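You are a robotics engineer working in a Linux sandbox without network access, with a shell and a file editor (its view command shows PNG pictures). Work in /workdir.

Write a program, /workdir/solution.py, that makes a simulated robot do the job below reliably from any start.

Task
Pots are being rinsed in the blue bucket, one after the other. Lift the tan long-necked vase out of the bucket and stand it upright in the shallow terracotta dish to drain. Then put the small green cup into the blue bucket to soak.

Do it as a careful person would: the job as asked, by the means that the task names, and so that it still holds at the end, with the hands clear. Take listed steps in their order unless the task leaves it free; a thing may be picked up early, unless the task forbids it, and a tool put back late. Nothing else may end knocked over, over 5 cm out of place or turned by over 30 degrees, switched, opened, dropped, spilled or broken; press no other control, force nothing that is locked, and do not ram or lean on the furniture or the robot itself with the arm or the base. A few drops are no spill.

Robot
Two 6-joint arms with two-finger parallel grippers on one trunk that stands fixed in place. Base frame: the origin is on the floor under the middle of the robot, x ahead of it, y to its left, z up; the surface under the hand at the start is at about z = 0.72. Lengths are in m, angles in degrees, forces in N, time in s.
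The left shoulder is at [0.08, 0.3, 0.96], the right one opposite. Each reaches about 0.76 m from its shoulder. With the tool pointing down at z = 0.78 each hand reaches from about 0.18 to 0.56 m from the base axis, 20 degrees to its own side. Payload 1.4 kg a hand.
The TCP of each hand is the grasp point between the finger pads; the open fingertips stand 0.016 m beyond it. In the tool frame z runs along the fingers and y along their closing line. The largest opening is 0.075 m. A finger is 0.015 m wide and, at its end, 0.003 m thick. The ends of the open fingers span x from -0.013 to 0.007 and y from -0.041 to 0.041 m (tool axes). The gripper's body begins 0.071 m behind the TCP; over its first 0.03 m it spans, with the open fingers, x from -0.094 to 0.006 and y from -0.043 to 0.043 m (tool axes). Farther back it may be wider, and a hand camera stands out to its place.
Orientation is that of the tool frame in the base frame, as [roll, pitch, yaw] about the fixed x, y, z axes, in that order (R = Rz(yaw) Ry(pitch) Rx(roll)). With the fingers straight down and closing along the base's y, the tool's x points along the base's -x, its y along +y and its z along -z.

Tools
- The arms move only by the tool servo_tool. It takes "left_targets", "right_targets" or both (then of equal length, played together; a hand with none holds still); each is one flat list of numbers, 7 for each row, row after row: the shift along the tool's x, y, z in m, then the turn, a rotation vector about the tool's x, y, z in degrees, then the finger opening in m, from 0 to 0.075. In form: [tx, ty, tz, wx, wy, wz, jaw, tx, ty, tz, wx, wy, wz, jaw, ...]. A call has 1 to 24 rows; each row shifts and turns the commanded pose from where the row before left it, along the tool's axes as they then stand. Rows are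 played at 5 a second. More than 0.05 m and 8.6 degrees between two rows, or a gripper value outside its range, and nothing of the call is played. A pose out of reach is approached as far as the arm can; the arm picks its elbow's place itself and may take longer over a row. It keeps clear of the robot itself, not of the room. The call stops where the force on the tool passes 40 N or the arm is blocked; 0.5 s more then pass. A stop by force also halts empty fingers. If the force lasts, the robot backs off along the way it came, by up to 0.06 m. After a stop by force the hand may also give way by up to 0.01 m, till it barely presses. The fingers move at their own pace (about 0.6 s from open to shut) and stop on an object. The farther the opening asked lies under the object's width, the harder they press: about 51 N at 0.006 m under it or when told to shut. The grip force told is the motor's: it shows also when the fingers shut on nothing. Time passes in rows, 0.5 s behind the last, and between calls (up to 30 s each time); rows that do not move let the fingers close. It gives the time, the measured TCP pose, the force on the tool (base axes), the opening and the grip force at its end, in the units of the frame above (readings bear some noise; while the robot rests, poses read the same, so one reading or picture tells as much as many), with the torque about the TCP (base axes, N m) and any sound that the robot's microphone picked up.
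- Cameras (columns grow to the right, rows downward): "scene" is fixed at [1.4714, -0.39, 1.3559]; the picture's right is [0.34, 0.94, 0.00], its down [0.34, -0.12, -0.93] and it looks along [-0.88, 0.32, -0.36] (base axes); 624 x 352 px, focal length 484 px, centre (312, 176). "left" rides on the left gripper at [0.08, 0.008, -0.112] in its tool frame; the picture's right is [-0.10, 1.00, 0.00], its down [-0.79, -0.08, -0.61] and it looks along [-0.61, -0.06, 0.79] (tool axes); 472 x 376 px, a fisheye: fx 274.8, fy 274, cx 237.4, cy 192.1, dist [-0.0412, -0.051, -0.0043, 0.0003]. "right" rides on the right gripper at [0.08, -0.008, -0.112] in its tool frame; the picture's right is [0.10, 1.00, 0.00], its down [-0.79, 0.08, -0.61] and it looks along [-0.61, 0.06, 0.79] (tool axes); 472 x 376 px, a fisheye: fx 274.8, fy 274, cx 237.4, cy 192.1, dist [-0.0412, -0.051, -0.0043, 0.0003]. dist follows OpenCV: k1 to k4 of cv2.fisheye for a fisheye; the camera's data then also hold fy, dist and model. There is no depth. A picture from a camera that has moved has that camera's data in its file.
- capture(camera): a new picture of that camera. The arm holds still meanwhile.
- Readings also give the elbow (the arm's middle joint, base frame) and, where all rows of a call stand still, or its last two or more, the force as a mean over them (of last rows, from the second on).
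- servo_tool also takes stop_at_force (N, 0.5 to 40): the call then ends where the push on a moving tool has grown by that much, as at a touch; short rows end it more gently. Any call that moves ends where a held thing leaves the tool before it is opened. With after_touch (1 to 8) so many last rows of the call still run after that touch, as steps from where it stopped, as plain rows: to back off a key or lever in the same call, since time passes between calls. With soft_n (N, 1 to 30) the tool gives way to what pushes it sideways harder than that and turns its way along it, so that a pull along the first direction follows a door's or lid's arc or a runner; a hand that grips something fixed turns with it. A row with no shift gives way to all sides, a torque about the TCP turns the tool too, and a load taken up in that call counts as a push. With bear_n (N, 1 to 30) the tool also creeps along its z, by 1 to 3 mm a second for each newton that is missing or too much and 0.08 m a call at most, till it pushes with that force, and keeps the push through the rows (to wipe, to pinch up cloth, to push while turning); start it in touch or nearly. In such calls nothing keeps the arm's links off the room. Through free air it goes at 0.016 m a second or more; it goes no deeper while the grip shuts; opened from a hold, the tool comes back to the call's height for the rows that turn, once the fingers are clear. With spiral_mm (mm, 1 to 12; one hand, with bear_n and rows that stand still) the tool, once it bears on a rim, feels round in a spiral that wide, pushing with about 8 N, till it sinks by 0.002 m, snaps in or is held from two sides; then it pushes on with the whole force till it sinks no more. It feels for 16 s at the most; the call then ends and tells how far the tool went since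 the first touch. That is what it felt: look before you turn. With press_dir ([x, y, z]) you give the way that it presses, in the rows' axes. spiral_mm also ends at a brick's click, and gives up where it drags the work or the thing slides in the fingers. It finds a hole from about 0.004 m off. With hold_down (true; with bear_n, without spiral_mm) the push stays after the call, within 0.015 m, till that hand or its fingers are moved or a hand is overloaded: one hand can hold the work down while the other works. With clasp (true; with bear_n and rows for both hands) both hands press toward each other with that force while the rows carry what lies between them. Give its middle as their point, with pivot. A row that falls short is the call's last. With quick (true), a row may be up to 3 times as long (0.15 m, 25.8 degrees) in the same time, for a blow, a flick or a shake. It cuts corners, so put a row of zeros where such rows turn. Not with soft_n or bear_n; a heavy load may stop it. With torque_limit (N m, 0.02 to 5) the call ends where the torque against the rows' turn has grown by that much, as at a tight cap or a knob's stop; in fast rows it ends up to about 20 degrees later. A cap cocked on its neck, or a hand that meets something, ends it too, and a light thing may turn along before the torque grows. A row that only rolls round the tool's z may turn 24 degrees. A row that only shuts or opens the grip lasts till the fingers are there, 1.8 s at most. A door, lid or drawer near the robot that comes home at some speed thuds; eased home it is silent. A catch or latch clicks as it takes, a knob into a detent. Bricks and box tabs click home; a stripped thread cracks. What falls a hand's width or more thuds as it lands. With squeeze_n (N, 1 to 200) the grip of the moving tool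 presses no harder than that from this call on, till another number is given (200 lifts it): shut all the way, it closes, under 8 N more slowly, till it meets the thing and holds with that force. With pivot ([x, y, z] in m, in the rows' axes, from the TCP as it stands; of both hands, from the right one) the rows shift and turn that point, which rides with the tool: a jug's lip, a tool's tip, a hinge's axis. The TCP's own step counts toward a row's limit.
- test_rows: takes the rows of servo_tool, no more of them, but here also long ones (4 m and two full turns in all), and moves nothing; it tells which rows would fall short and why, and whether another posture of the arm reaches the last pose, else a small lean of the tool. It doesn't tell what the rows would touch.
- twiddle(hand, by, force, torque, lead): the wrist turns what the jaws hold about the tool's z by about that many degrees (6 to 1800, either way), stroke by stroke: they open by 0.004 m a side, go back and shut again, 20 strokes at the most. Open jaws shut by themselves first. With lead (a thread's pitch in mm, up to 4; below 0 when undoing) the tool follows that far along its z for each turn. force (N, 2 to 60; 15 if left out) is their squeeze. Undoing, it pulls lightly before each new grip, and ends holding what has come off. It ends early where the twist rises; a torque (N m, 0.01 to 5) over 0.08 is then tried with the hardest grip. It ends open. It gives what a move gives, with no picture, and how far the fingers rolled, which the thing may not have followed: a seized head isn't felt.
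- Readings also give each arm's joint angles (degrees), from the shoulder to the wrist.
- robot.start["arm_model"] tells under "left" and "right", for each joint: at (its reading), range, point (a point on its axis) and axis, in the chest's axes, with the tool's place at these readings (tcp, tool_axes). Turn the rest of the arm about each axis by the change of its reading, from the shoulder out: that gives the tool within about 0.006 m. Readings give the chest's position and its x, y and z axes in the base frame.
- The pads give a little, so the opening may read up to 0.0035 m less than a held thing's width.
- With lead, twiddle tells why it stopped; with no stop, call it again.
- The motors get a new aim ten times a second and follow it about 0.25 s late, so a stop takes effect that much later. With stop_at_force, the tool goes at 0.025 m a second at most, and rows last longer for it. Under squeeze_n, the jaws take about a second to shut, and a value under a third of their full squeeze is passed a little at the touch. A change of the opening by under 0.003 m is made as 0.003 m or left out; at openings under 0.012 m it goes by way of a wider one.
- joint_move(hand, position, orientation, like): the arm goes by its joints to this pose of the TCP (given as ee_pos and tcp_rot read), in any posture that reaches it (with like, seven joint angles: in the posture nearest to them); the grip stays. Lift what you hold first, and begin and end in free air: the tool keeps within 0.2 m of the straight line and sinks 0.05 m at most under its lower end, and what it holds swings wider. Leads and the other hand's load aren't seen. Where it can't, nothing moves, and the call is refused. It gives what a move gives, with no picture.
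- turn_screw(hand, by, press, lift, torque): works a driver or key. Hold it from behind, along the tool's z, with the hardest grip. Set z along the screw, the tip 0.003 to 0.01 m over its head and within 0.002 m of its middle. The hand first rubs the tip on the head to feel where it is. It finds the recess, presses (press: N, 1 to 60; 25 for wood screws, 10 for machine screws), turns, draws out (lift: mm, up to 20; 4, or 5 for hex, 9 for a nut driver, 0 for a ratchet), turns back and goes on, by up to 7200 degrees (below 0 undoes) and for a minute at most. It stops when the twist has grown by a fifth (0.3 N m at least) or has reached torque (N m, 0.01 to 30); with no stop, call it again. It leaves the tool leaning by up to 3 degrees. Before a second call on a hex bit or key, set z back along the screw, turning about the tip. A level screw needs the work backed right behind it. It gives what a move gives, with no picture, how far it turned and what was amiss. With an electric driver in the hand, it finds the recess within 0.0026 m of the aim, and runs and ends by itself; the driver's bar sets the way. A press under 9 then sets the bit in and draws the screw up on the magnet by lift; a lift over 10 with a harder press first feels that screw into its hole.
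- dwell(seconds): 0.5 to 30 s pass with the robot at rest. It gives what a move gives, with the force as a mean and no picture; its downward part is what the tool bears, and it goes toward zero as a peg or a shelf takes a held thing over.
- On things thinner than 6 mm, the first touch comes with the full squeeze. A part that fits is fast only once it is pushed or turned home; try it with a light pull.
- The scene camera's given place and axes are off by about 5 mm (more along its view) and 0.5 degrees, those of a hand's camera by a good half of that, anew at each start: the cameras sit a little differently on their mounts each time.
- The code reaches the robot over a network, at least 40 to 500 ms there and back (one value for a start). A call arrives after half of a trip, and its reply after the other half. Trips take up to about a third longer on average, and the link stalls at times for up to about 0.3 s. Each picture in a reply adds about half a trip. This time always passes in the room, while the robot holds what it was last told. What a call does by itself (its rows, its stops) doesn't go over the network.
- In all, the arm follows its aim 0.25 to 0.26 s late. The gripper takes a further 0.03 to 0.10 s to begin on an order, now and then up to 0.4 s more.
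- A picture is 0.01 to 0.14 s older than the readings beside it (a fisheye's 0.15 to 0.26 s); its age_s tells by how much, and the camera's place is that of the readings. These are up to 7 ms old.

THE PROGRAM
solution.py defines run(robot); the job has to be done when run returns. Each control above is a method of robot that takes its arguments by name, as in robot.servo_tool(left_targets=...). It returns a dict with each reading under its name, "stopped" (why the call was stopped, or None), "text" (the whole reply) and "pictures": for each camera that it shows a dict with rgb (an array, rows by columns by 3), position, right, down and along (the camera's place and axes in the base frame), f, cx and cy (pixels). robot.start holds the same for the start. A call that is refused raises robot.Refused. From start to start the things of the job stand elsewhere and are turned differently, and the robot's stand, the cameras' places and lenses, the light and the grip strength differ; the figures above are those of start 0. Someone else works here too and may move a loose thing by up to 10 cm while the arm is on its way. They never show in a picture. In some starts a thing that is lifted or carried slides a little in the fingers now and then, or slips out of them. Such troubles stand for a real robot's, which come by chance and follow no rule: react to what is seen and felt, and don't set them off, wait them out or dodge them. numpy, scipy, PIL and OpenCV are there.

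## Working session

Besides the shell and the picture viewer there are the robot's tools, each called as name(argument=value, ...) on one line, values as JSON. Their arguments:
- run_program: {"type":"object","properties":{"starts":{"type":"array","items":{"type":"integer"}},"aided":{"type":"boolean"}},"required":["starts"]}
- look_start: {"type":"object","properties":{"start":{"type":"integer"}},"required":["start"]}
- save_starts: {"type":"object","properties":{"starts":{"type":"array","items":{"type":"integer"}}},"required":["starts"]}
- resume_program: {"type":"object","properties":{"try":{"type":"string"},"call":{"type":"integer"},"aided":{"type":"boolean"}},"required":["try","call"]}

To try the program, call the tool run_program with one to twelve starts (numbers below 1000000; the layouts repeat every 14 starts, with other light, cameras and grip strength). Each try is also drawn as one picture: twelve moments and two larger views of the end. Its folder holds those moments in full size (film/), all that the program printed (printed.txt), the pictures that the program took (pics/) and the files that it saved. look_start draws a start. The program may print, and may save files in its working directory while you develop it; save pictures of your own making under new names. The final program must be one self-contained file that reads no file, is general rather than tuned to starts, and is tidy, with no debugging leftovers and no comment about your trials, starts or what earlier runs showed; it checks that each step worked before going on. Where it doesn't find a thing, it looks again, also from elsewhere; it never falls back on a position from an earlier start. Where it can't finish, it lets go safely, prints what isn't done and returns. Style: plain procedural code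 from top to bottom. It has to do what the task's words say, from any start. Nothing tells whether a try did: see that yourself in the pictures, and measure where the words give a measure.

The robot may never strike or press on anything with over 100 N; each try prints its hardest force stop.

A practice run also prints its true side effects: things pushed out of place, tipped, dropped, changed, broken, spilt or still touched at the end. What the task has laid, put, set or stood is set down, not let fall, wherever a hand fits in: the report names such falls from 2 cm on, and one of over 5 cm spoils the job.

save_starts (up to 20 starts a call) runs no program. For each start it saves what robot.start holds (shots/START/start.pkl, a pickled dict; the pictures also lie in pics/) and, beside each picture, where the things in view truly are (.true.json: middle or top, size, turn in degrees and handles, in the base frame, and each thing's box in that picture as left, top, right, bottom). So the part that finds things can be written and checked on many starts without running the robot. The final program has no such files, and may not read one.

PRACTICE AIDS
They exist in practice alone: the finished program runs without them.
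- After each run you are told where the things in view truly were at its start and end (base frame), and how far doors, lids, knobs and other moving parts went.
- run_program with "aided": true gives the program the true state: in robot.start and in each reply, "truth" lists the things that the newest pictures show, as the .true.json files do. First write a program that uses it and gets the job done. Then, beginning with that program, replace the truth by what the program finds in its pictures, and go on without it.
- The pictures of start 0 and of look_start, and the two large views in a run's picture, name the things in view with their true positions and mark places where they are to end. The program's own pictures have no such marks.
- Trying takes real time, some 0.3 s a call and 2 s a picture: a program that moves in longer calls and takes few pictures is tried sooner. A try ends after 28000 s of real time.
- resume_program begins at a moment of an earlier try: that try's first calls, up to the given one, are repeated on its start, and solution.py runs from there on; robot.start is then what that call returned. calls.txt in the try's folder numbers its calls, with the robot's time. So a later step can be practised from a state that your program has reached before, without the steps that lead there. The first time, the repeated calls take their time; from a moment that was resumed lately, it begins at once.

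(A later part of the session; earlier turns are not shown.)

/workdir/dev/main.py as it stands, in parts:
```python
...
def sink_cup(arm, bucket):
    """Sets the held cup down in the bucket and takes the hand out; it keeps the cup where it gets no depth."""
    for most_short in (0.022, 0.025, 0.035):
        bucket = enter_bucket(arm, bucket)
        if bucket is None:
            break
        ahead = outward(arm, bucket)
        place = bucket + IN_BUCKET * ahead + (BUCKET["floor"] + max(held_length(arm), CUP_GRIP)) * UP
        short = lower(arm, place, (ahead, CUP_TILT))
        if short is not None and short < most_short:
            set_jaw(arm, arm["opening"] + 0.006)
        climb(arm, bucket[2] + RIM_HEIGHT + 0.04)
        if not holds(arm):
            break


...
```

run_program(starts=[75,76,77,78,79,80,81,82,83,84,85,86])

```text
start 75: the program ran to its end; ended at 189 s after 140 calls; force stops 0; side effects: none; picture: runs/055_start75/film.png
truly, at the start (base frame, m): long-necked vase middle [0.433, -0.082, 0.829], turned -90.0 degrees; terracotta dish middle [0.481, 0.129, 0.74], turned 19.0 degrees; green cup middle [0.603, -0.163, 0.751], turned -121.0 degrees; small slop tub middle [0.433, -0.08, 0.795], turned -90.0 degrees; wooden rib middle [0.416, -0.499, 0.723], turned -90.0 degrees; rubber kidney rib middle [0.612, -0.332, 0.723], turned -110.0 degrees; wooden modeling stick middle [0.578, -0.49, 0.724], turned -85.0 degrees; water pail middle [0.728, 0.308, 0.907], turned -90.0 degrees; throwing sponge middle [0.68, -0.09, 0.732]; wheel speed knob middle [0.722, 0.515, 0.836], turned to 0.0 degrees (shut 0.0, open 200.0); banding wheel head middle [0.713, -0.52, 0.796], turned to -0.0 degrees (shut 0.0, open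 360.0); banding wheel middle [0.713, -0.52, 0.749], turned -90.0 degrees; wheel direction switch middle [0.703, 0.597, 0.828], turned to 14.0 degrees (shut 14.0, open -14.0)
truly, at the end (base frame, m): long-necked vase middle [0.479, 0.133, 0.831], turned -66.0 degrees; terracotta dish middle [0.481, 0.129, 0.74], turned 19.0 degrees; green cup middle [0.453, -0.069, 0.755], turned -110.0 degrees; small slop tub middle [0.436, -0.079, 0.795], turned -91.0 degrees; wooden rib middle [0.416, -0.499, 0.723], turned -90.0 degrees; wooden modeling stick middle [0.578, -0.49, 0.724], turned -85.0 degrees; rubber kidney rib middle [0.612, -0.332, 0.723], turned -110.0 degrees
truly, parts that move: wheel speed knob turns from 0 (shut) to 200 (open) degrees: 0 at the start, 0 to 0 on the way, 0 at the end; banding wheel head turns from 0 (shut) to 360 (open) degrees: -0 at the start, -0 to -0 on the way, -0 at the end; wheel direction switch turns from 14 (shut) to -14 (open) degrees: 14 at the start, 14 to 14 on the way, 14 at the end
Done.

start 76: the program ran to its end; ended at 192 s after 142 calls; force stops 0; side effects: none; picture: runs/055_start76/film.png
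truly, at the start (base frame, m): long-necked vase middle [0.5, 0.01, 0.829], turned -90.0 degrees; terracotta dish middle [0.475, 0.401, 0.74], turned -107.0 degrees; green cup middle [0.604, -0.227, 0.751], turned 82.0 degrees; small slop tub middle [0.5, 0.012, 0.795], turned -90.0 degrees; wooden rib middle [0.483, -0.407, 0.723], turned -90.0 degrees; wooden modeling stick middle [0.645, -0.398, 0.724], turned -85.0 degrees; rubber kidney rib middle [0.679, -0.24, 0.723], turned -110.0 degrees; water pail middle [0.728, 0.358, 0.907], turned -90.0 degrees; throwing sponge middle [0.68, -0.04, 0.732]; banding wheel head middle [0.78, -0.428, 0.796], turned to -0.0 degrees (shut 0.0, open 360.0); wheel speed knob middle [0.722, 0.565, 0.836], turned to 0.0 degrees (shut 0.0, open 200.0); banding wheel middle [0.78, -0.428, 0.749], turned -90.0 degrees
truly, at the end (base frame, m): long-necked vase middle [0.467, 0.394, 0.831], turned -44.0 degrees; terracotta dish middle [0.475, 0.401, 0.74], turned -107.0 degrees; green cup middle [0.513, 0.021, 0.755], turned 112.0 degrees; small slop tub middle [0.502, 0.012, 0.795], turned -90.0 degrees; wooden rib middle [0.483, -0.407, 0.723], turned -90.0 degrees; water pail middle [0.728, 0.358, 0.907], turned -90.0 degrees
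truly, parts that move: banding wheel head turns from 0 (shut) to 360 (open) degrees: -0 at the start, -0 to -0 on the way, -0 at the end; wheel speed knob turns from 0 (shut) to 200 (open) degrees: 0 at the start, 0 to 0 on the way, 0 at the end; wheel direction switch turns from 14 (shut) to -14 (open) degrees: 14 at the start, 14 to 14 on the way, 14 at the end; wheel power switch turns from 14 (shut) to -14 (open) degrees: 14 at the start, 14 to 14 on the way, 14 at the end; mister trigger turns from 0 (shut) to 20 (open) degrees: -0 at the start, -0 to -0 on the way, -0 at the end
Done.

start 77: the program ran to its end; ended at 173 s after 138 calls; force stops 0; side effects: none; picture: runs/055_start77/film.png
truly, at the start (base frame, m): long-necked vase middle [0.384, 0.018, 0.829], turned -90.0 degrees; terracotta dish middle [0.414, 0.227, 0.74], turned -80.0 degrees; green cup middle [0.563, -0.106, 0.751], turned 11.0 degrees; small slop tub middle [0.384, 0.02, 0.795], turned -90.0 degrees; wooden rib middle [0.367, -0.399, 0.723], turned -90.0 degrees; wooden modeling stick middle [0.529, -0.39, 0.724], turned -85.0 degrees; rubber kidney rib middle [0.563, -0.232, 0.723], turned -110.0 degrees; water pail middle [0.678, 0.408, 0.907], turned -90.0 degrees; banding wheel head middle [0.664, -0.42, 0.796], turned to -0.0 degrees (shut 0.0, open 360.0); banding wheel middle [0.664, -0.42, 0.749], turned -90.0 degrees; throwing sponge middle [0.63, 0.01, 0.732]; small porcelain lump middle [0.75, 0.151, 0.75]; wheel speed knob middle [0.672, 0.615, 0.836], turned to 0.0 degrees (shut 0.0, open 200.0); mister trigger middle [0.765, -0.517, 0.865], turned to -0.0 degrees (shut 0.0, open 20.0)
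truly, at the end (base frame, m): long-necked vase middle [0.413, 0.229, 0.831], turned -59.0 degrees; terracotta dish middle [0.414, 0.227, 0.74], turned -80.0 degrees; small slop tub middle [0.383, 0.016, 0.795], turned -89.0 degrees; wooden rib middle [0.367, -0.399, 0.723], turned -90.0 degrees; wooden modeling stick middle [0.529, -0.39, 0.724], turned -85.0 degrees; water pail middle [0.678, 0.408, 0.907], turned -90.0 degrees; rubber kidney rib middle [0.563, -0.232, 0.723], turned -110.0 degrees; banding wheel head middle [0.664, -0.42, 0.796], turned to -0.0 degrees (shut 0.0, open 360.0)
truly, parts that move: banding wheel head turns from 0 (shut) to 360 (open) degrees: -0 at the start, -0 to -0 on the way, -0 at the end; wheel speed knob turns from 0 (shut) to 200 (open) degrees: 0 at the start, 0 to 0 on the way, 0 at the end; mister trigger turns from 0 (shut) to 20 (open) degrees: -0 at the start, -0 to -0 on the way, -0 at the end
Done.

start 78: the program ran to its end; ended at 211 s after 138 calls; force stops 0; side effects: none; picture: runs/055_start78/film.png
truly, at the start (base frame, m): long-necked vase middle [0.441, -0.032, 0.829], turned -90.0 degrees; terracotta dish middle [0.465, 0.188, 0.74], turned -29.0 degrees; green cup middle [0.68, -0.141, 0.751], turned 72.0 degrees; small slop tub middle [0.441, -0.03, 0.795], turned -90.0 degrees; wooden rib middle [0.424, -0.449, 0.723], turned -90.0 degrees; rubber kidney rib middle [0.62, -0.282, 0.723], turned -110.0 degrees; wooden modeling stick middle [0.586, -0.44, 0.724], turned -85.0 degrees; water pail middle [0.728, 0.358, 0.907], turned -90.0 degrees; banding wheel head middle [0.721, -0.47, 0.796], turned to -0.0 degrees (shut 0.0, open 360.0); banding wheel middle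 [0.721, -0.47, 0.749], turned -90.0 degrees; throwing sponge middle [0.68, -0.04, 0.732]; wheel speed knob middle [0.722, 0.565, 0.836], turned to 0.0 degrees (shut 0.0, open 200.0)
truly, at the end (base frame, m): long-necked vase middle [0.466, 0.189, 0.831], turned -63.0 degrees; terracotta dish middle [0.465, 0.188, 0.74], turned -29.0 degrees; green cup middle [0.441, -0.03, 0.755], turned 116.0 degrees; small slop tub middle [0.44, -0.031, 0.795], turned -88.0 degrees; wooden rib middle [0.424, -0.449, 0.723], turned -90.0 degrees; wooden modeling stick middle [0.586, -0.44, 0.724], turned -85.0 degrees; rubber kidney rib middle [0.62, -0.282, 0.723], turned -110.0 degrees; water pail middle [0.728, 0.358, 0.907], turned -90.0 degrees
truly, parts that move: banding wheel head turns from 0 (shut) to 360 (open) degrees: -0 at the start, -0 to -0 on the way, -0 at the end; wheel speed knob turns from 0 (shut) to 200 (open) degrees: 0 at the start, 0 to 0 on the way, 0 at the end; clay scale tare button slides from 0 (shut) to 2 (open) mm: -0 at the start, -0 to -0 on the way, -0 at the end
Done.

start 79: the program ran to its end; ended at 187 s after 142 calls; force stops 0; side effects: none; picture: runs/055_start79/film.png
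truly, at the start (base frame, m): long-necked vase middle [0.442, -0.032, 0.829], turned -90.0 degrees; terracotta dish middle [0.571, 0.198, 0.74], turned -57.0 degrees; green cup middle [0.612, -0.182, 0.751], turned 45.0 degrees; small slop tub middle [0.442, -0.03, 0.795], turned -90.0 degrees; wooden rib middle [0.425, -0.449, 0.723], turned -90.0 degrees; rubber kidney rib middle [0.621, -0.282, 0.723], turned -110.0 degrees; wooden modeling stick middle [0.587, -0.44, 0.724], turned -85.0 degrees; water pail middle [0.728, 0.358, 0.907], turned -90.0 degrees; banding wheel head middle [0.722, -0.47, 0.796], turned to -0.0 degrees (shut 0.0, open 360.0); banding wheel middle [0.722, -0.47, 0.749], turned -90.0 degrees; throwing sponge middle [0.68, -0.04, 0.732]; wheel speed knob middle [0.722, 0.565, 0.836], turned to 0.0 degrees (shut 0.0, open 200.0)
truly, at the end (base frame, m): long-necked vase middle [0.559, 0.199, 0.831], turned -61.0 degrees; terracotta dish middle [0.571, 0.198, 0.74], turned -57.0 degrees; green cup middle [0.457, -0.021, 0.755], turned 114.0 degrees; small slop tub middle [0.442, -0.031, 0.795], turned -93.0 degrees; wooden rib middle [0.425, -0.449, 0.723], turned -90.0 degrees; wooden modeling stick middle [0.587, -0.44, 0.724], turned -85.0 degrees
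truly, parts that move: banding wheel head turns from 0 (shut) to 360 (open) degrees: -0 at the start, -0 to -0 on the way, -0 at the end; wheel speed knob turns from 0 (shut) to 200 (open) degrees: 0 at the start, 0 to 0 on the way, 0 at the end; mister trigger turns from 0 (shut) to 20 (open) degrees: -0 at the start, -0 to -0 on the way, -0 at the end
Done.

start 80: the program ran to its end; ended at 169 s after 138 calls; force stops 0; side effects: none; picture: runs/055_start80/film.png
truly, at the start (base frame, m): long-necked vase middle [0.416, -0.032, 0.829], turned -90.0 degrees; terracotta dish middle [0.499, 0.264, 0.74], turned -53.0 degrees; green cup middle [0.564, -0.145, 0.751], turned 74.0 degrees; small slop tub middle [0.416, -0.03, 0.795], turned -90.0 degrees; wooden rib middle [0.399, -0.449, 0.723], turned -90.0 degrees; rubber kidney rib middle [0.595, -0.282, 0.723], turned -110.0 degrees; wooden modeling stick middle [0.561, -0.44, 0.724], turned -85.0 degrees; water pail middle [0.678, 0.358, 0.907], turned -90.0 degrees; banding wheel head middle [0.696, -0.47, 0.796], turned to -0.0 degrees (shut 0.0, open 360.0); banding wheel middle [0.696, -0.47, 0.749], turned -90.0 degrees; throwing sponge middle [0.63, -0.04, 0.732]; wheel speed knob middle [0.672, 0.565, 0.836], turned to 0.0 degrees (shut 0.0, open 200.0); small porcelain lump middle [0.75, 0.101, 0.75]; wheel direction switch middle [0.653, 0.647, 0.828], turned to 14.0 degrees (shut 14.0, open -14.0)
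truly, at the end (base frame, m): long-necked vase middle [0.493, 0.265, 0.831], turned -51.0 degrees; terracotta dish middle [0.499, 0.264, 0.74], turned -53.0 degrees; small slop tub middle [0.422, -0.026, 0.795], turned -90.0 degrees; wooden rib middle [0.399, -0.449, 0.723], turned -90.0 degrees; wooden modeling stick middle [0.561, -0.44, 0.724], turned -85.0 degrees; water pail middle [0.678, 0.358, 0.907], turned -90.0 degrees; rubber kidney rib middle [0.595, -0.282, 0.723], turned -110.0 degrees
truly, parts that move: banding wheel head turns from 0 (shut) to 360 (open) degrees: -0 at the start, -0 to -0 on the way, -0 at the end; wheel speed knob turns from 0 (shut) to 200 (open) degrees: 0 at the start, 0 to 0 on the way, 0 at the end; wheel direction switch turns from 14 (shut) to -14 (open) degrees: 14 at the start, 14 to 14 on the way, 14 at the end; clay scale tare button slides from 0 (shut) to 2 (open) mm: -0 at the start, -0 to -0 on the way, -0 at the end
Done.

start 81: the program ran to its end; ended at 179 s after 142 calls; force stops 0; side effects: none; picture: runs/055_start81/film.png
truly, at the start (base frame, m): long-necked vase middle [0.45, -0.035, 0.829], turned -90.0 degrees; terracotta dish middle [0.489, 0.305, 0.74], turned 57.0 degrees; green cup middle [0.568, -0.155, 0.751], turned -172.0 degrees; small slop tub middle [0.45, -0.033, 0.795], turned -90.0 degrees; wooden rib middle [0.433, -0.452, 0.723], turned -90.0 degrees; rubber kidney rib middle [0.629, -0.285, 0.723], turned -110.0 degrees; water pail middle [0.678, 0.308, 0.907], turned -90.0 degrees; wooden modeling stick middle [0.595, -0.443, 0.724], turned -85.0 degrees; throwing sponge middle [0.63, -0.09, 0.732]; wheel speed knob middle [0.672, 0.515, 0.836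], turned to 0.0 degrees (shut 0.0, open 200.0); banding wheel head middle [0.73, -0.473, 0.796], turned to -0.0 degrees (shut 0.0, open 360.0); wheel direction switch middle [0.653, 0.597, 0.828], turned to 14.0 degrees (shut 14.0, open -14.0); banding wheel middle [0.73, -0.473, 0.749], turned -90.0 degrees; wheel power switch middle [0.638, 0.656, 0.828], turned to 14.0 degrees (shut 14.0, open -14.0)
truly, at the end (base frame, m): long-necked vase middle [0.485, 0.306, 0.831], turned -48.0 degrees; terracotta dish middle [0.489, 0.305, 0.74], turned 57.0 degrees; small slop tub middle [0.453, -0.032, 0.795], turned -90.0 degrees; wooden rib middle [0.433, -0.452, 0.723], turned -90.0 degrees; water pail middle [0.678, 0.308, 0.907], turned -90.0 degrees; wooden modeling stick middle [0.595, -0.443, 0.724], turned -85.0 degrees; wheel speed knob middle [0.672, 0.515, 0.836], turned to 0.0 degrees (shut 0.0, open 200.0)
truly, parts that move: wheel speed knob turns from 0 (shut) to 200 (open) degrees: 0 at the start, 0 to 0 on the way, 0 at the end; banding wheel head turns from 0 (shut) to 360 (open) degrees: -0 at the start, -0 to -0 on the way, -0 at the end; wheel direction switch turns from 14 (shut) to -14 (open) degrees: 14 at the start, 14 to 14 on the way, 14 at the end; wheel power switch turns from 14 (shut) to -14 (open) degrees: 14 at the start, 14 to 14 on the way, 14 at the end
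Done.

start 82: the program ran to its end; ended at 178 s after 141 calls; force stops 0; side effects: none; picture: runs/055_start82/film.png
truly, at the start (base frame, m): long-necked vase middle [0.5, 0.02, 0.829], turned -90.0 degrees; terracotta dish middle [0.519, 0.24, 0.74], turned -163.0 degrees; green cup middle [0.609, -0.227, 0.751], turned 95.0 degrees; small slop tub middle [0.5, 0.022, 0.795], turned -90.0 degrees; wooden rib middle [0.483, -0.397, 0.723], turned -90.0 degrees; wooden modeling stick middle [0.645, -0.388, 0.724], turned -85.0 degrees; rubber kidney rib middle [0.679, -0.23, 0.723], turned -110.0 degrees; water pail middle [0.728, 0.358, 0.907], turned -90.0 degrees; banding wheel head middle [0.78, -0.418, 0.796], turned to -0.0 degrees (shut 0.0, open 360.0); throwing sponge middle [0.68, -0.04, 0.732]; wheel speed knob middle [0.722, 0.565, 0.836], turned to 0.0 degrees (shut 0.0, open 200.0); banding wheel middle [0.78, -0.418, 0.749], turned -90.0 degrees
truly, at the end (base frame, m): long-necked vase middle [0.525, 0.241, 0.831], turned -64.0 degrees; terracotta dish middle [0.519, 0.24, 0.74], turned -163.0 degrees; green cup middle [0.514, 0.033, 0.755], turned 118.0 degrees; small slop tub middle [0.503, 0.025, 0.795], turned -91.0 degrees; wooden rib middle [0.483, -0.397, 0.723], turned -90.0 degrees; water pail middle [0.728, 0.358, 0.907], turned -90.0 degrees
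truly, parts that move: banding wheel head turns from 0 (shut) to 360 (open) degrees: -0 at the start, -0 to -0 on the way, -0 at the end; wheel speed knob turns from 0 (shut) to 200 (open) degrees: 0 at the start, 0 to 0 on the way, 0 at the end; wheel direction switch turns from 14 (shut) to -14 (open) degrees: 14 at the start, 14 to 14 on the way, 14 at the end; mister trigger turns from 0 (shut) to 20 (open) degrees: -0 at the start, -0 to -0 on the way, -0 at the end
Done.

start 83: the program ran to its end; ended at 208 s after 151 calls; force stops 0; side effects: none; picture: runs/055_start83/film.png
truly, at the start (base frame, m): long-necked vase middle [0.5, -0.01, 0.829], turned -90.0 degrees; terracotta dish middle [0.595, 0.199, 0.74], turned -97.0 degrees; green cup middle [0.618, -0.117, 0.751], turned -3.0 degrees; small slop tub middle [0.5, -0.008, 0.795], turned -90.0 degrees; wooden rib middle [0.483, -0.427, 0.723], turned -90.0 degrees; wooden modeling stick middle [0.645, -0.418, 0.724], turned -85.0 degrees; rubber kidney rib middle [0.679, -0.26, 0.723], turned -110.0 degrees; water pail middle [0.728, 0.358, 0.907], turned -90.0 degrees; throwing sponge middle [0.68, -0.04, 0.732]; banding wheel head middle [0.78, -0.448, 0.796], turned to -0.0 degrees (shut 0.0, open 360.0); wheel speed knob middle [0.722, 0.565, 0.836], turned to 0.0 degrees (shut 0.0, open 200.0); banding wheel middle [0.78, -0.448, 0.749], turned -90.0 degrees
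truly, at the end (base frame, m): long-necked vase middle [0.589, 0.201, 0.831], turned -65.0 degrees; terracotta dish middle [0.595, 0.199, 0.74], turned -97.0 degrees; small slop tub middle [0.504, -0.007, 0.795], turned -92.0 degrees; wooden rib middle [0.483, -0.427, 0.723], turned -90.0 degrees; water pail middle [0.728, 0.358, 0.907], turned -90.0 degrees
truly, parts that move: banding wheel head turns from 0 (shut) to 360 (open) degrees: -0 at the start, -0 to -0 on the way, -0 at the end; wheel speed knob turns from 0 (shut) to 200 (open) degrees: 0 at the start, 0 to 0 on the way, 0 at the end; clay scale tare button slides from 0 (shut) to 2 (open) mm: -0 at the start, -0 to -0 on the way, -0 at the end
Done.

start 84: the program ran to its end; ended at 193 s after 156 calls; force stops 0; side effects: none; picture: runs/055_start84/film.png
truly, at the start (base frame, m): long-necked vase middle [0.439, -0.032, 0.829], turned -90.0 degrees; terracotta dish middle [0.471, 0.285, 0.74], turned -75.0 degrees; green cup middle [0.608, -0.14, 0.751], turned -13.0 degrees; small slop tub middle [0.439, -0.03, 0.795], turned -90.0 degrees; wooden rib middle [0.422, -0.449, 0.723], turned -90.0 degrees; rubber kidney rib middle [0.618, -0.282, 0.723], turned -110.0 degrees; wooden modeling stick middle [0.584, -0.44, 0.724], turned -85.0 degrees; water pail middle [0.728, 0.358, 0.907], turned -90.0 degrees; banding wheel head middle [0.719, -0.47, 0.796], turned to -0.0 degrees (shut 0.0, open 360.0); banding wheel middle [0.719, -0.47, 0.749], turned -90.0 degrees; throwing sponge middle [0.68, -0.04, 0.732]; wheel speed knob middle [0.722, 0.565, 0.836], turned to 0.0 degrees (shut 0.0, open 200.0)
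truly, at the end (base frame, m): long-necked vase middle [0.475, 0.291, 0.831], turned -49.0 degrees; terracotta dish middle [0.471, 0.285, 0.74], turned -75.0 degrees; small slop tub middle [0.44, -0.033, 0.795], turned -89.0 degrees; wooden rib middle [0.422, -0.449, 0.723], turned -90.0 degrees; wooden modeling stick middle [0.584, -0.44, 0.724], turned -85.0 degrees; rubber kidney rib middle [0.618, -0.282, 0.723], turned -110.0 degrees; water pail middle [0.728, 0.358, 0.907], turned -90.0 degrees
truly, parts that move: banding wheel head turns from 0 (shut) to 360 (open) degrees: -0 at the start, -0 to -0 on the way, -0 at the end; wheel speed knob turns from 0 (shut) to 200 (open) degrees: 0 at the start, 0 to 0 on the way, 0 at the end; wheel direction switch turns from 14 (shut) to -14 (open) degrees: 14 at the start, 14 to 14 on the way, 14 at the end; mister trigger turns from 0 (shut) to 20 (open) degrees: -0 at the start, -0 to -0 on the way, -0 at the end
Done.

start 85: the program ran to its end; ended at 200 s after 142 calls; force stops 0; side effects: none; picture: runs/055_start85/film.png
truly, at the start (base frame, m): long-necked vase middle [0.45, -0.001, 0.829], turned -90.0 degrees; terracotta dish middle [0.416, 0.343, 0.74], turned -22.0 degrees; green cup middle [0.641, -0.112, 0.751], turned -72.0 degrees; small slop tub middle [0.45, 0.001, 0.795], turned -90.0 degrees; wooden rib middle [0.433, -0.418, 0.723], turned -90.0 degrees; wooden modeling stick middle [0.595, -0.409, 0.724], turned -85.0 degrees; rubber kidney rib middle [0.629, -0.251, 0.723], turned -110.0 degrees; water pail middle [0.678, 0.358, 0.907], turned -90.0 degrees; banding wheel head middle [0.73, -0.439, 0.796], turned to -0.0 degrees (shut 0.0, open 360.0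); throwing sponge middle [0.63, -0.04, 0.732]; wheel speed knob middle [0.672, 0.565, 0.836], turned to 0.0 degrees (shut 0.0, open 200.0); banding wheel middle [0.73, -0.439, 0.749], turned -90.0 degrees; small porcelain lump middle [0.75, 0.101, 0.75]; wheel direction switch middle [0.653, 0.647, 0.828], turned to 14.0 degrees (shut 14.0, open -14.0)
truly, at the end (base frame, m): long-necked vase middle [0.406, 0.35, 0.831], turned -45.0 degrees; terracotta dish middle [0.416, 0.343, 0.74], turned -22.0 degrees; small slop tub middle [0.452, 0.005, 0.795], turned -87.0 degrees; wooden rib middle [0.433, -0.418, 0.723], turned -90.0 degrees; water pail middle [0.678, 0.358, 0.907], turned -90.0 degrees; wooden modeling stick middle [0.595, -0.409, 0.724], turned -85.0 degrees
truly, parts that move: banding wheel head turns from 0 (shut) to 360 (open) degrees: -0 at the start, -0 to -0 on the way, -0 at the end; wheel speed knob turns from 0 (shut) to 200 (open) degrees: 0 at the start, 0 to 0 on the way, 0 at the end; wheel direction switch turns from 14 (shut) to -14 (open) degrees: 14 at the start, 14 to 14 on the way, 14 at the end; wheel power switch turns from 14 (shut) to -14 (open) degrees: 14 at the start, 14 to 14 on the way, 14 at the end
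Done.

start 86: the program ran to its end; ended at 194 s after 137 calls; force stops 0; side effects: none; picture: runs/055_start86/film.png
truly, at the start (base frame, m): long-necked vase middle [0.45, 0.017, 0.829], turned -90.0 degrees; terracotta dish middle [0.404, 0.234, 0.74], turned -30.0 degrees; green cup middle [0.583, -0.138, 0.751], turned -8.0 degrees; small slop tub middle [0.45, 0.019, 0.795], turned -90.0 degrees; wooden rib middle [0.433, -0.4, 0.723], turned -90.0 degrees; wooden modeling stick middle [0.595, -0.391, 0.724], turned -85.0 degrees; water pail middle [0.678, 0.358, 0.907], turned -90.0 degrees; rubber kidney rib middle [0.629, -0.233, 0.723], turned -110.0 degrees; banding wheel head middle [0.73, -0.421, 0.796], turned to -0.0 degrees (shut 0.0, open 360.0); wheel speed knob middle [0.672, 0.565, 0.836], turned to 0.0 degrees (shut 0.0, open 200.0); throwing sponge middle [0.63, -0.04, 0.732]; banding wheel middle [0.73, -0.421, 0.749], turned -90.0 degrees; small porcelain lump middle [0.75, 0.101, 0.75]; wheel direction switch middle [0.653, 0.647, 0.828], turned to 14.0 degrees (shut 14.0, open -14.0)
truly, at the end (base frame, m): long-necked vase middle [0.397, 0.241, 0.831], turned -64.0 degrees; terracotta dish middle [0.404, 0.234, 0.74], turned -30.0 degrees; small slop tub middle [0.448, 0.018, 0.795], turned -86.0 degrees; wooden rib middle [0.433, -0.4, 0.723], turned -90.0 degrees; water pail middle [0.678, 0.358, 0.907], turned -90.0 degrees; wooden modeling stick middle [0.595, -0.391, 0.724], turned -85.0 degrees
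truly, parts that move: banding wheel head turns from 0 (shut) to 360 (open) degrees: -0 at the start, -0 to -0 on the way, -0 at the end; wheel speed knob turns from 0 (shut) to 200 (open) degrees: 0 at the start, 0 to 0 on the way, 0 at the end; wheel direction switch turns from 14 (shut) to -14 (open) degrees: 14 at the start, 14 to 14 on the way, 14 at the end
Done.
```

```bash
cd /workdir; dev/sm 055 700
```

```text
== 055_start75
 close_in ok;grip True;1550 ?;1546 ?;1545 ?;1541;1561;1541;1542;1541;1544;lift True;1542;1601;lower -0.004;stand_vase True;vase_in_dish True;close_in ok;grip True;lift True;enter_bucket ok;lower 0.007;cup_in_bucket True;

== 055_start76
 close_in ok;grip True;1555 ?;1561;1561;1540;1561;1561;1561;1541;lift True;1584;1541;lower -0.001;stand_vase True;vase_in_dish True;close_in ok;grip True;lift True;enter_bucket ok;lower -0.004;cup_in_bucket True;

== 055_start77
 close_in ok;grip True;1572 ?;1567 ?;1562;1562;1563;1581;1562;1561;lift True;1566;1562;lower -0.002;stand_vase True;vase_in_dish True;close_in ok;grip True;lift True;enter_bucket ok;lower -0.001;cup_in_bucket True;

== 055_start78
 close_in ok;grip True;1533 ?;1531 ?;1521;1541;1541;1522;1541;1520;lift True;1543;1541;lower -0.003;stand_vase True;vase_in_dish True;close_in ok;grip True;lift True;enter_bucket ok;lower -0.003;cup_in_bucket True;

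== 055_start79
 close_in ok;grip True;1542 ?;1539 ?;1521;1543;1562;1562;1561;1561;lift True;1522;1542;lower -0.002;stand_vase True;vase_in_dish True;close_in ok;grip True;lift True;enter_bucket ok;lower -0.001;cup_in_bucket True;

== 055_start80
 close_in ok;grip True;1559 ?;1555 ?;1562;1561;1560;1561;1560;1563;lift True;1564;1561;lower -0.005;stand_vase True;vase_in_dish True;close_in ok;grip True;lift True;enter_bucket ok;lower 0.002;cup_in_bucket True;

== 055_start81
 close_in ok;grip True;1560 ?;1559 ?;1556 ?;1562;1562;1563;1564;1561;1562;lift True;1562;1582;lower -0.005;stand_vase True;vase_in_dish True;close_in ok;grip True;lift True;enter_bucket ok;lower -0.002;cup_in_bucket True;

== 055_start82
 close_in ok;grip True;1539 ?;1535 ?;1461;1502;1502 ?;1501 ?;1582;1541;lift True;1563;1580;lower -0.007;stand_vase True;vase_in_dish True;close_in ok;grip True;lift True;enter_bucket ok;lower 0.003;cup_in_bucket True;

== 055_start83
 close_in ok;grip True;1525 ?;1522 ?;1506;1501;1542;1542;1541;1542;1542;lift True;1502;1524;lower -0.003;stand_vase True;vase_in_dish True;close_in ok;grip True;lift True;enter_bucket ok;lower -0.002;cup_in_bucket True;

== 055_start84
 close_in ok;grip True;1537 ?;1536 ?;1542;1542;1541;1542;1521;1543;lift True;1545;1522;lower -0.002;stand_vase True;vase_in_dish True;close_in None;close_in ok;grip True;lift True;enter_bucket ok;lower -0.0;cup_in_bucket True;

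== 055_start85
 close_in ok;grip True;1548 ?;1547 ?;1561;1561;1563;1560;1561;1561;lift True;1564;1542;lower -0.002;stand_vase True;vase_in_dish True;close_in ok;grip True;lift True;enter_bucket ok;lower 0.004;cup_in_bucket True;

== 055_start86
 close_in ok;grip True;1551 ?;1551 ?;1601;1601;1601;1601;1601;1601;lift True;1605;1583;lower -0.001;stand_vase True;vase_in_dish True;close_in ok;grip True;lift True;enter_bucket ok;lower -0.003;cup_in_bucket True;
```

View /workdir/runs/055_start84/film.png

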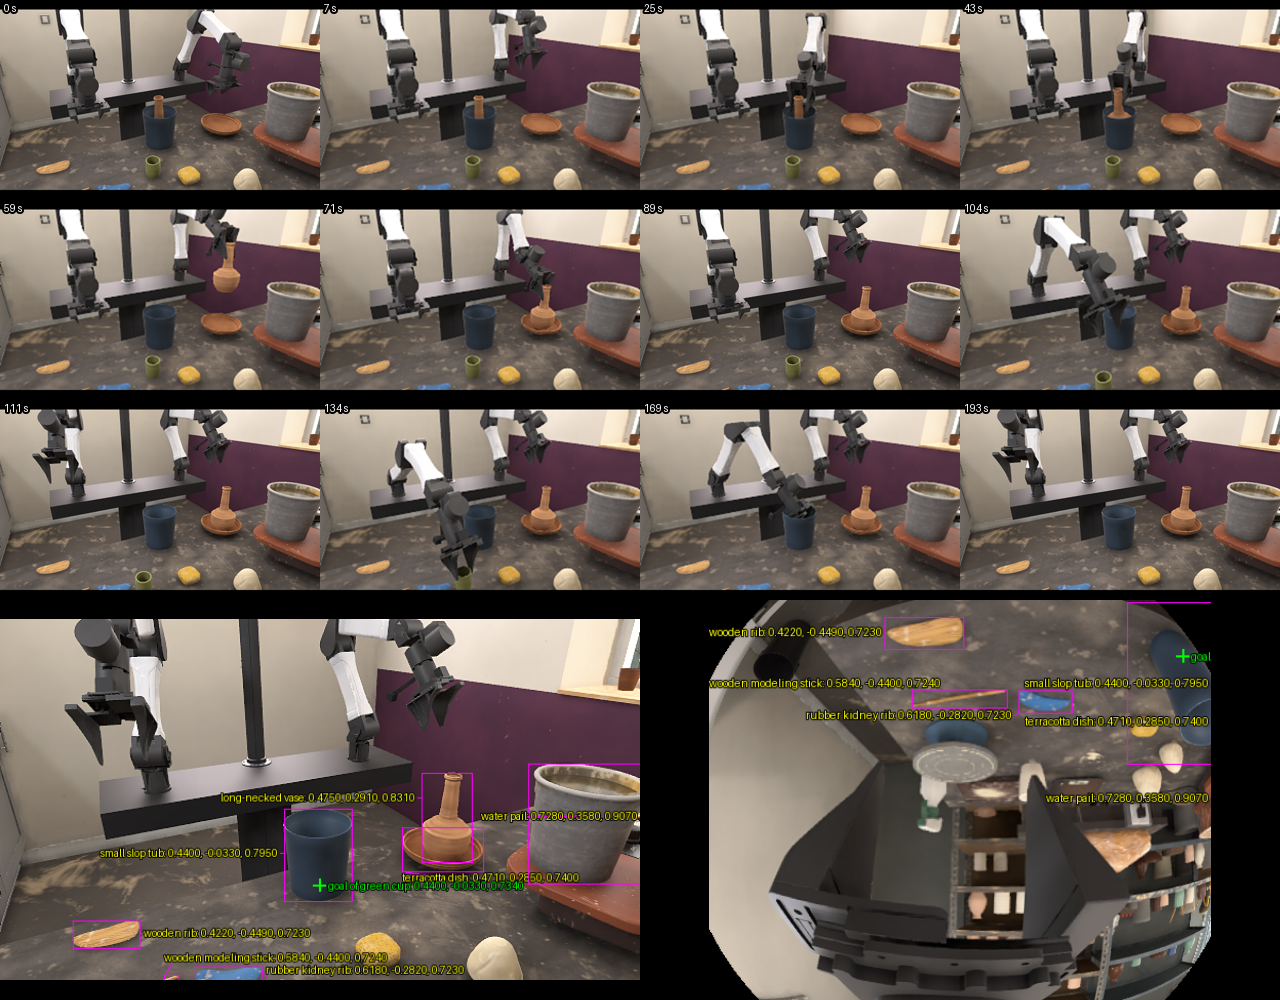

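```bash
cd /workdir && sed -i 's/set_jaw(arm, arm\["opening"\] + 0.006)/set_jaw(arm, min(arm["opening"] + 0.006, OPEN))/' dev/main.py && cp dev/main.py solution.py && python - <<'E'
import ast,re
s=open('solution.py').read()
t=ast.parse(s)
print('lines',s.count('\n'),'longest',max(map(len,s.split('\n'))))
top=[n.name for n in t.body if isinstance(n,ast.FunctionDef)]+[x.id for n in t.body if isinstance(n,ast.Assign) for tg in n.targets for x in ast.walk(tg) if isinstance(x,ast.Name)]
loads={n.id for n in ast.walk(t) if isinstance(n,ast.Name) and isinstance(n.ctx,ast.Load)}
print('unused top',[n for n in top if n not in loads])
for f in ast.walk(t):
    if isinstance(f,ast.FunctionDef):
        st={n.id for n in ast.walk(f) if isinstance(n,ast.Name) and isinstance(n.ctx,ast.Store)}|{a.arg for a in f.args.args}
        ld={n.id for n in ast.walk(f) if isinstance(n,ast.Name) and isinstance(n.ctx,ast.Load)}
        u=st-ld-{'_'}
        if u: print(f.name,u)
print(re.findall(r'.*(?:truth|open\(|pickle|debug|trial|TODO).*',s))
E
md5sum solution.py
```

```text
lines 880 longest 119
unused top ['run']
[]
0e2be24adc07e35f63d839d55c201e60  solution.py
```

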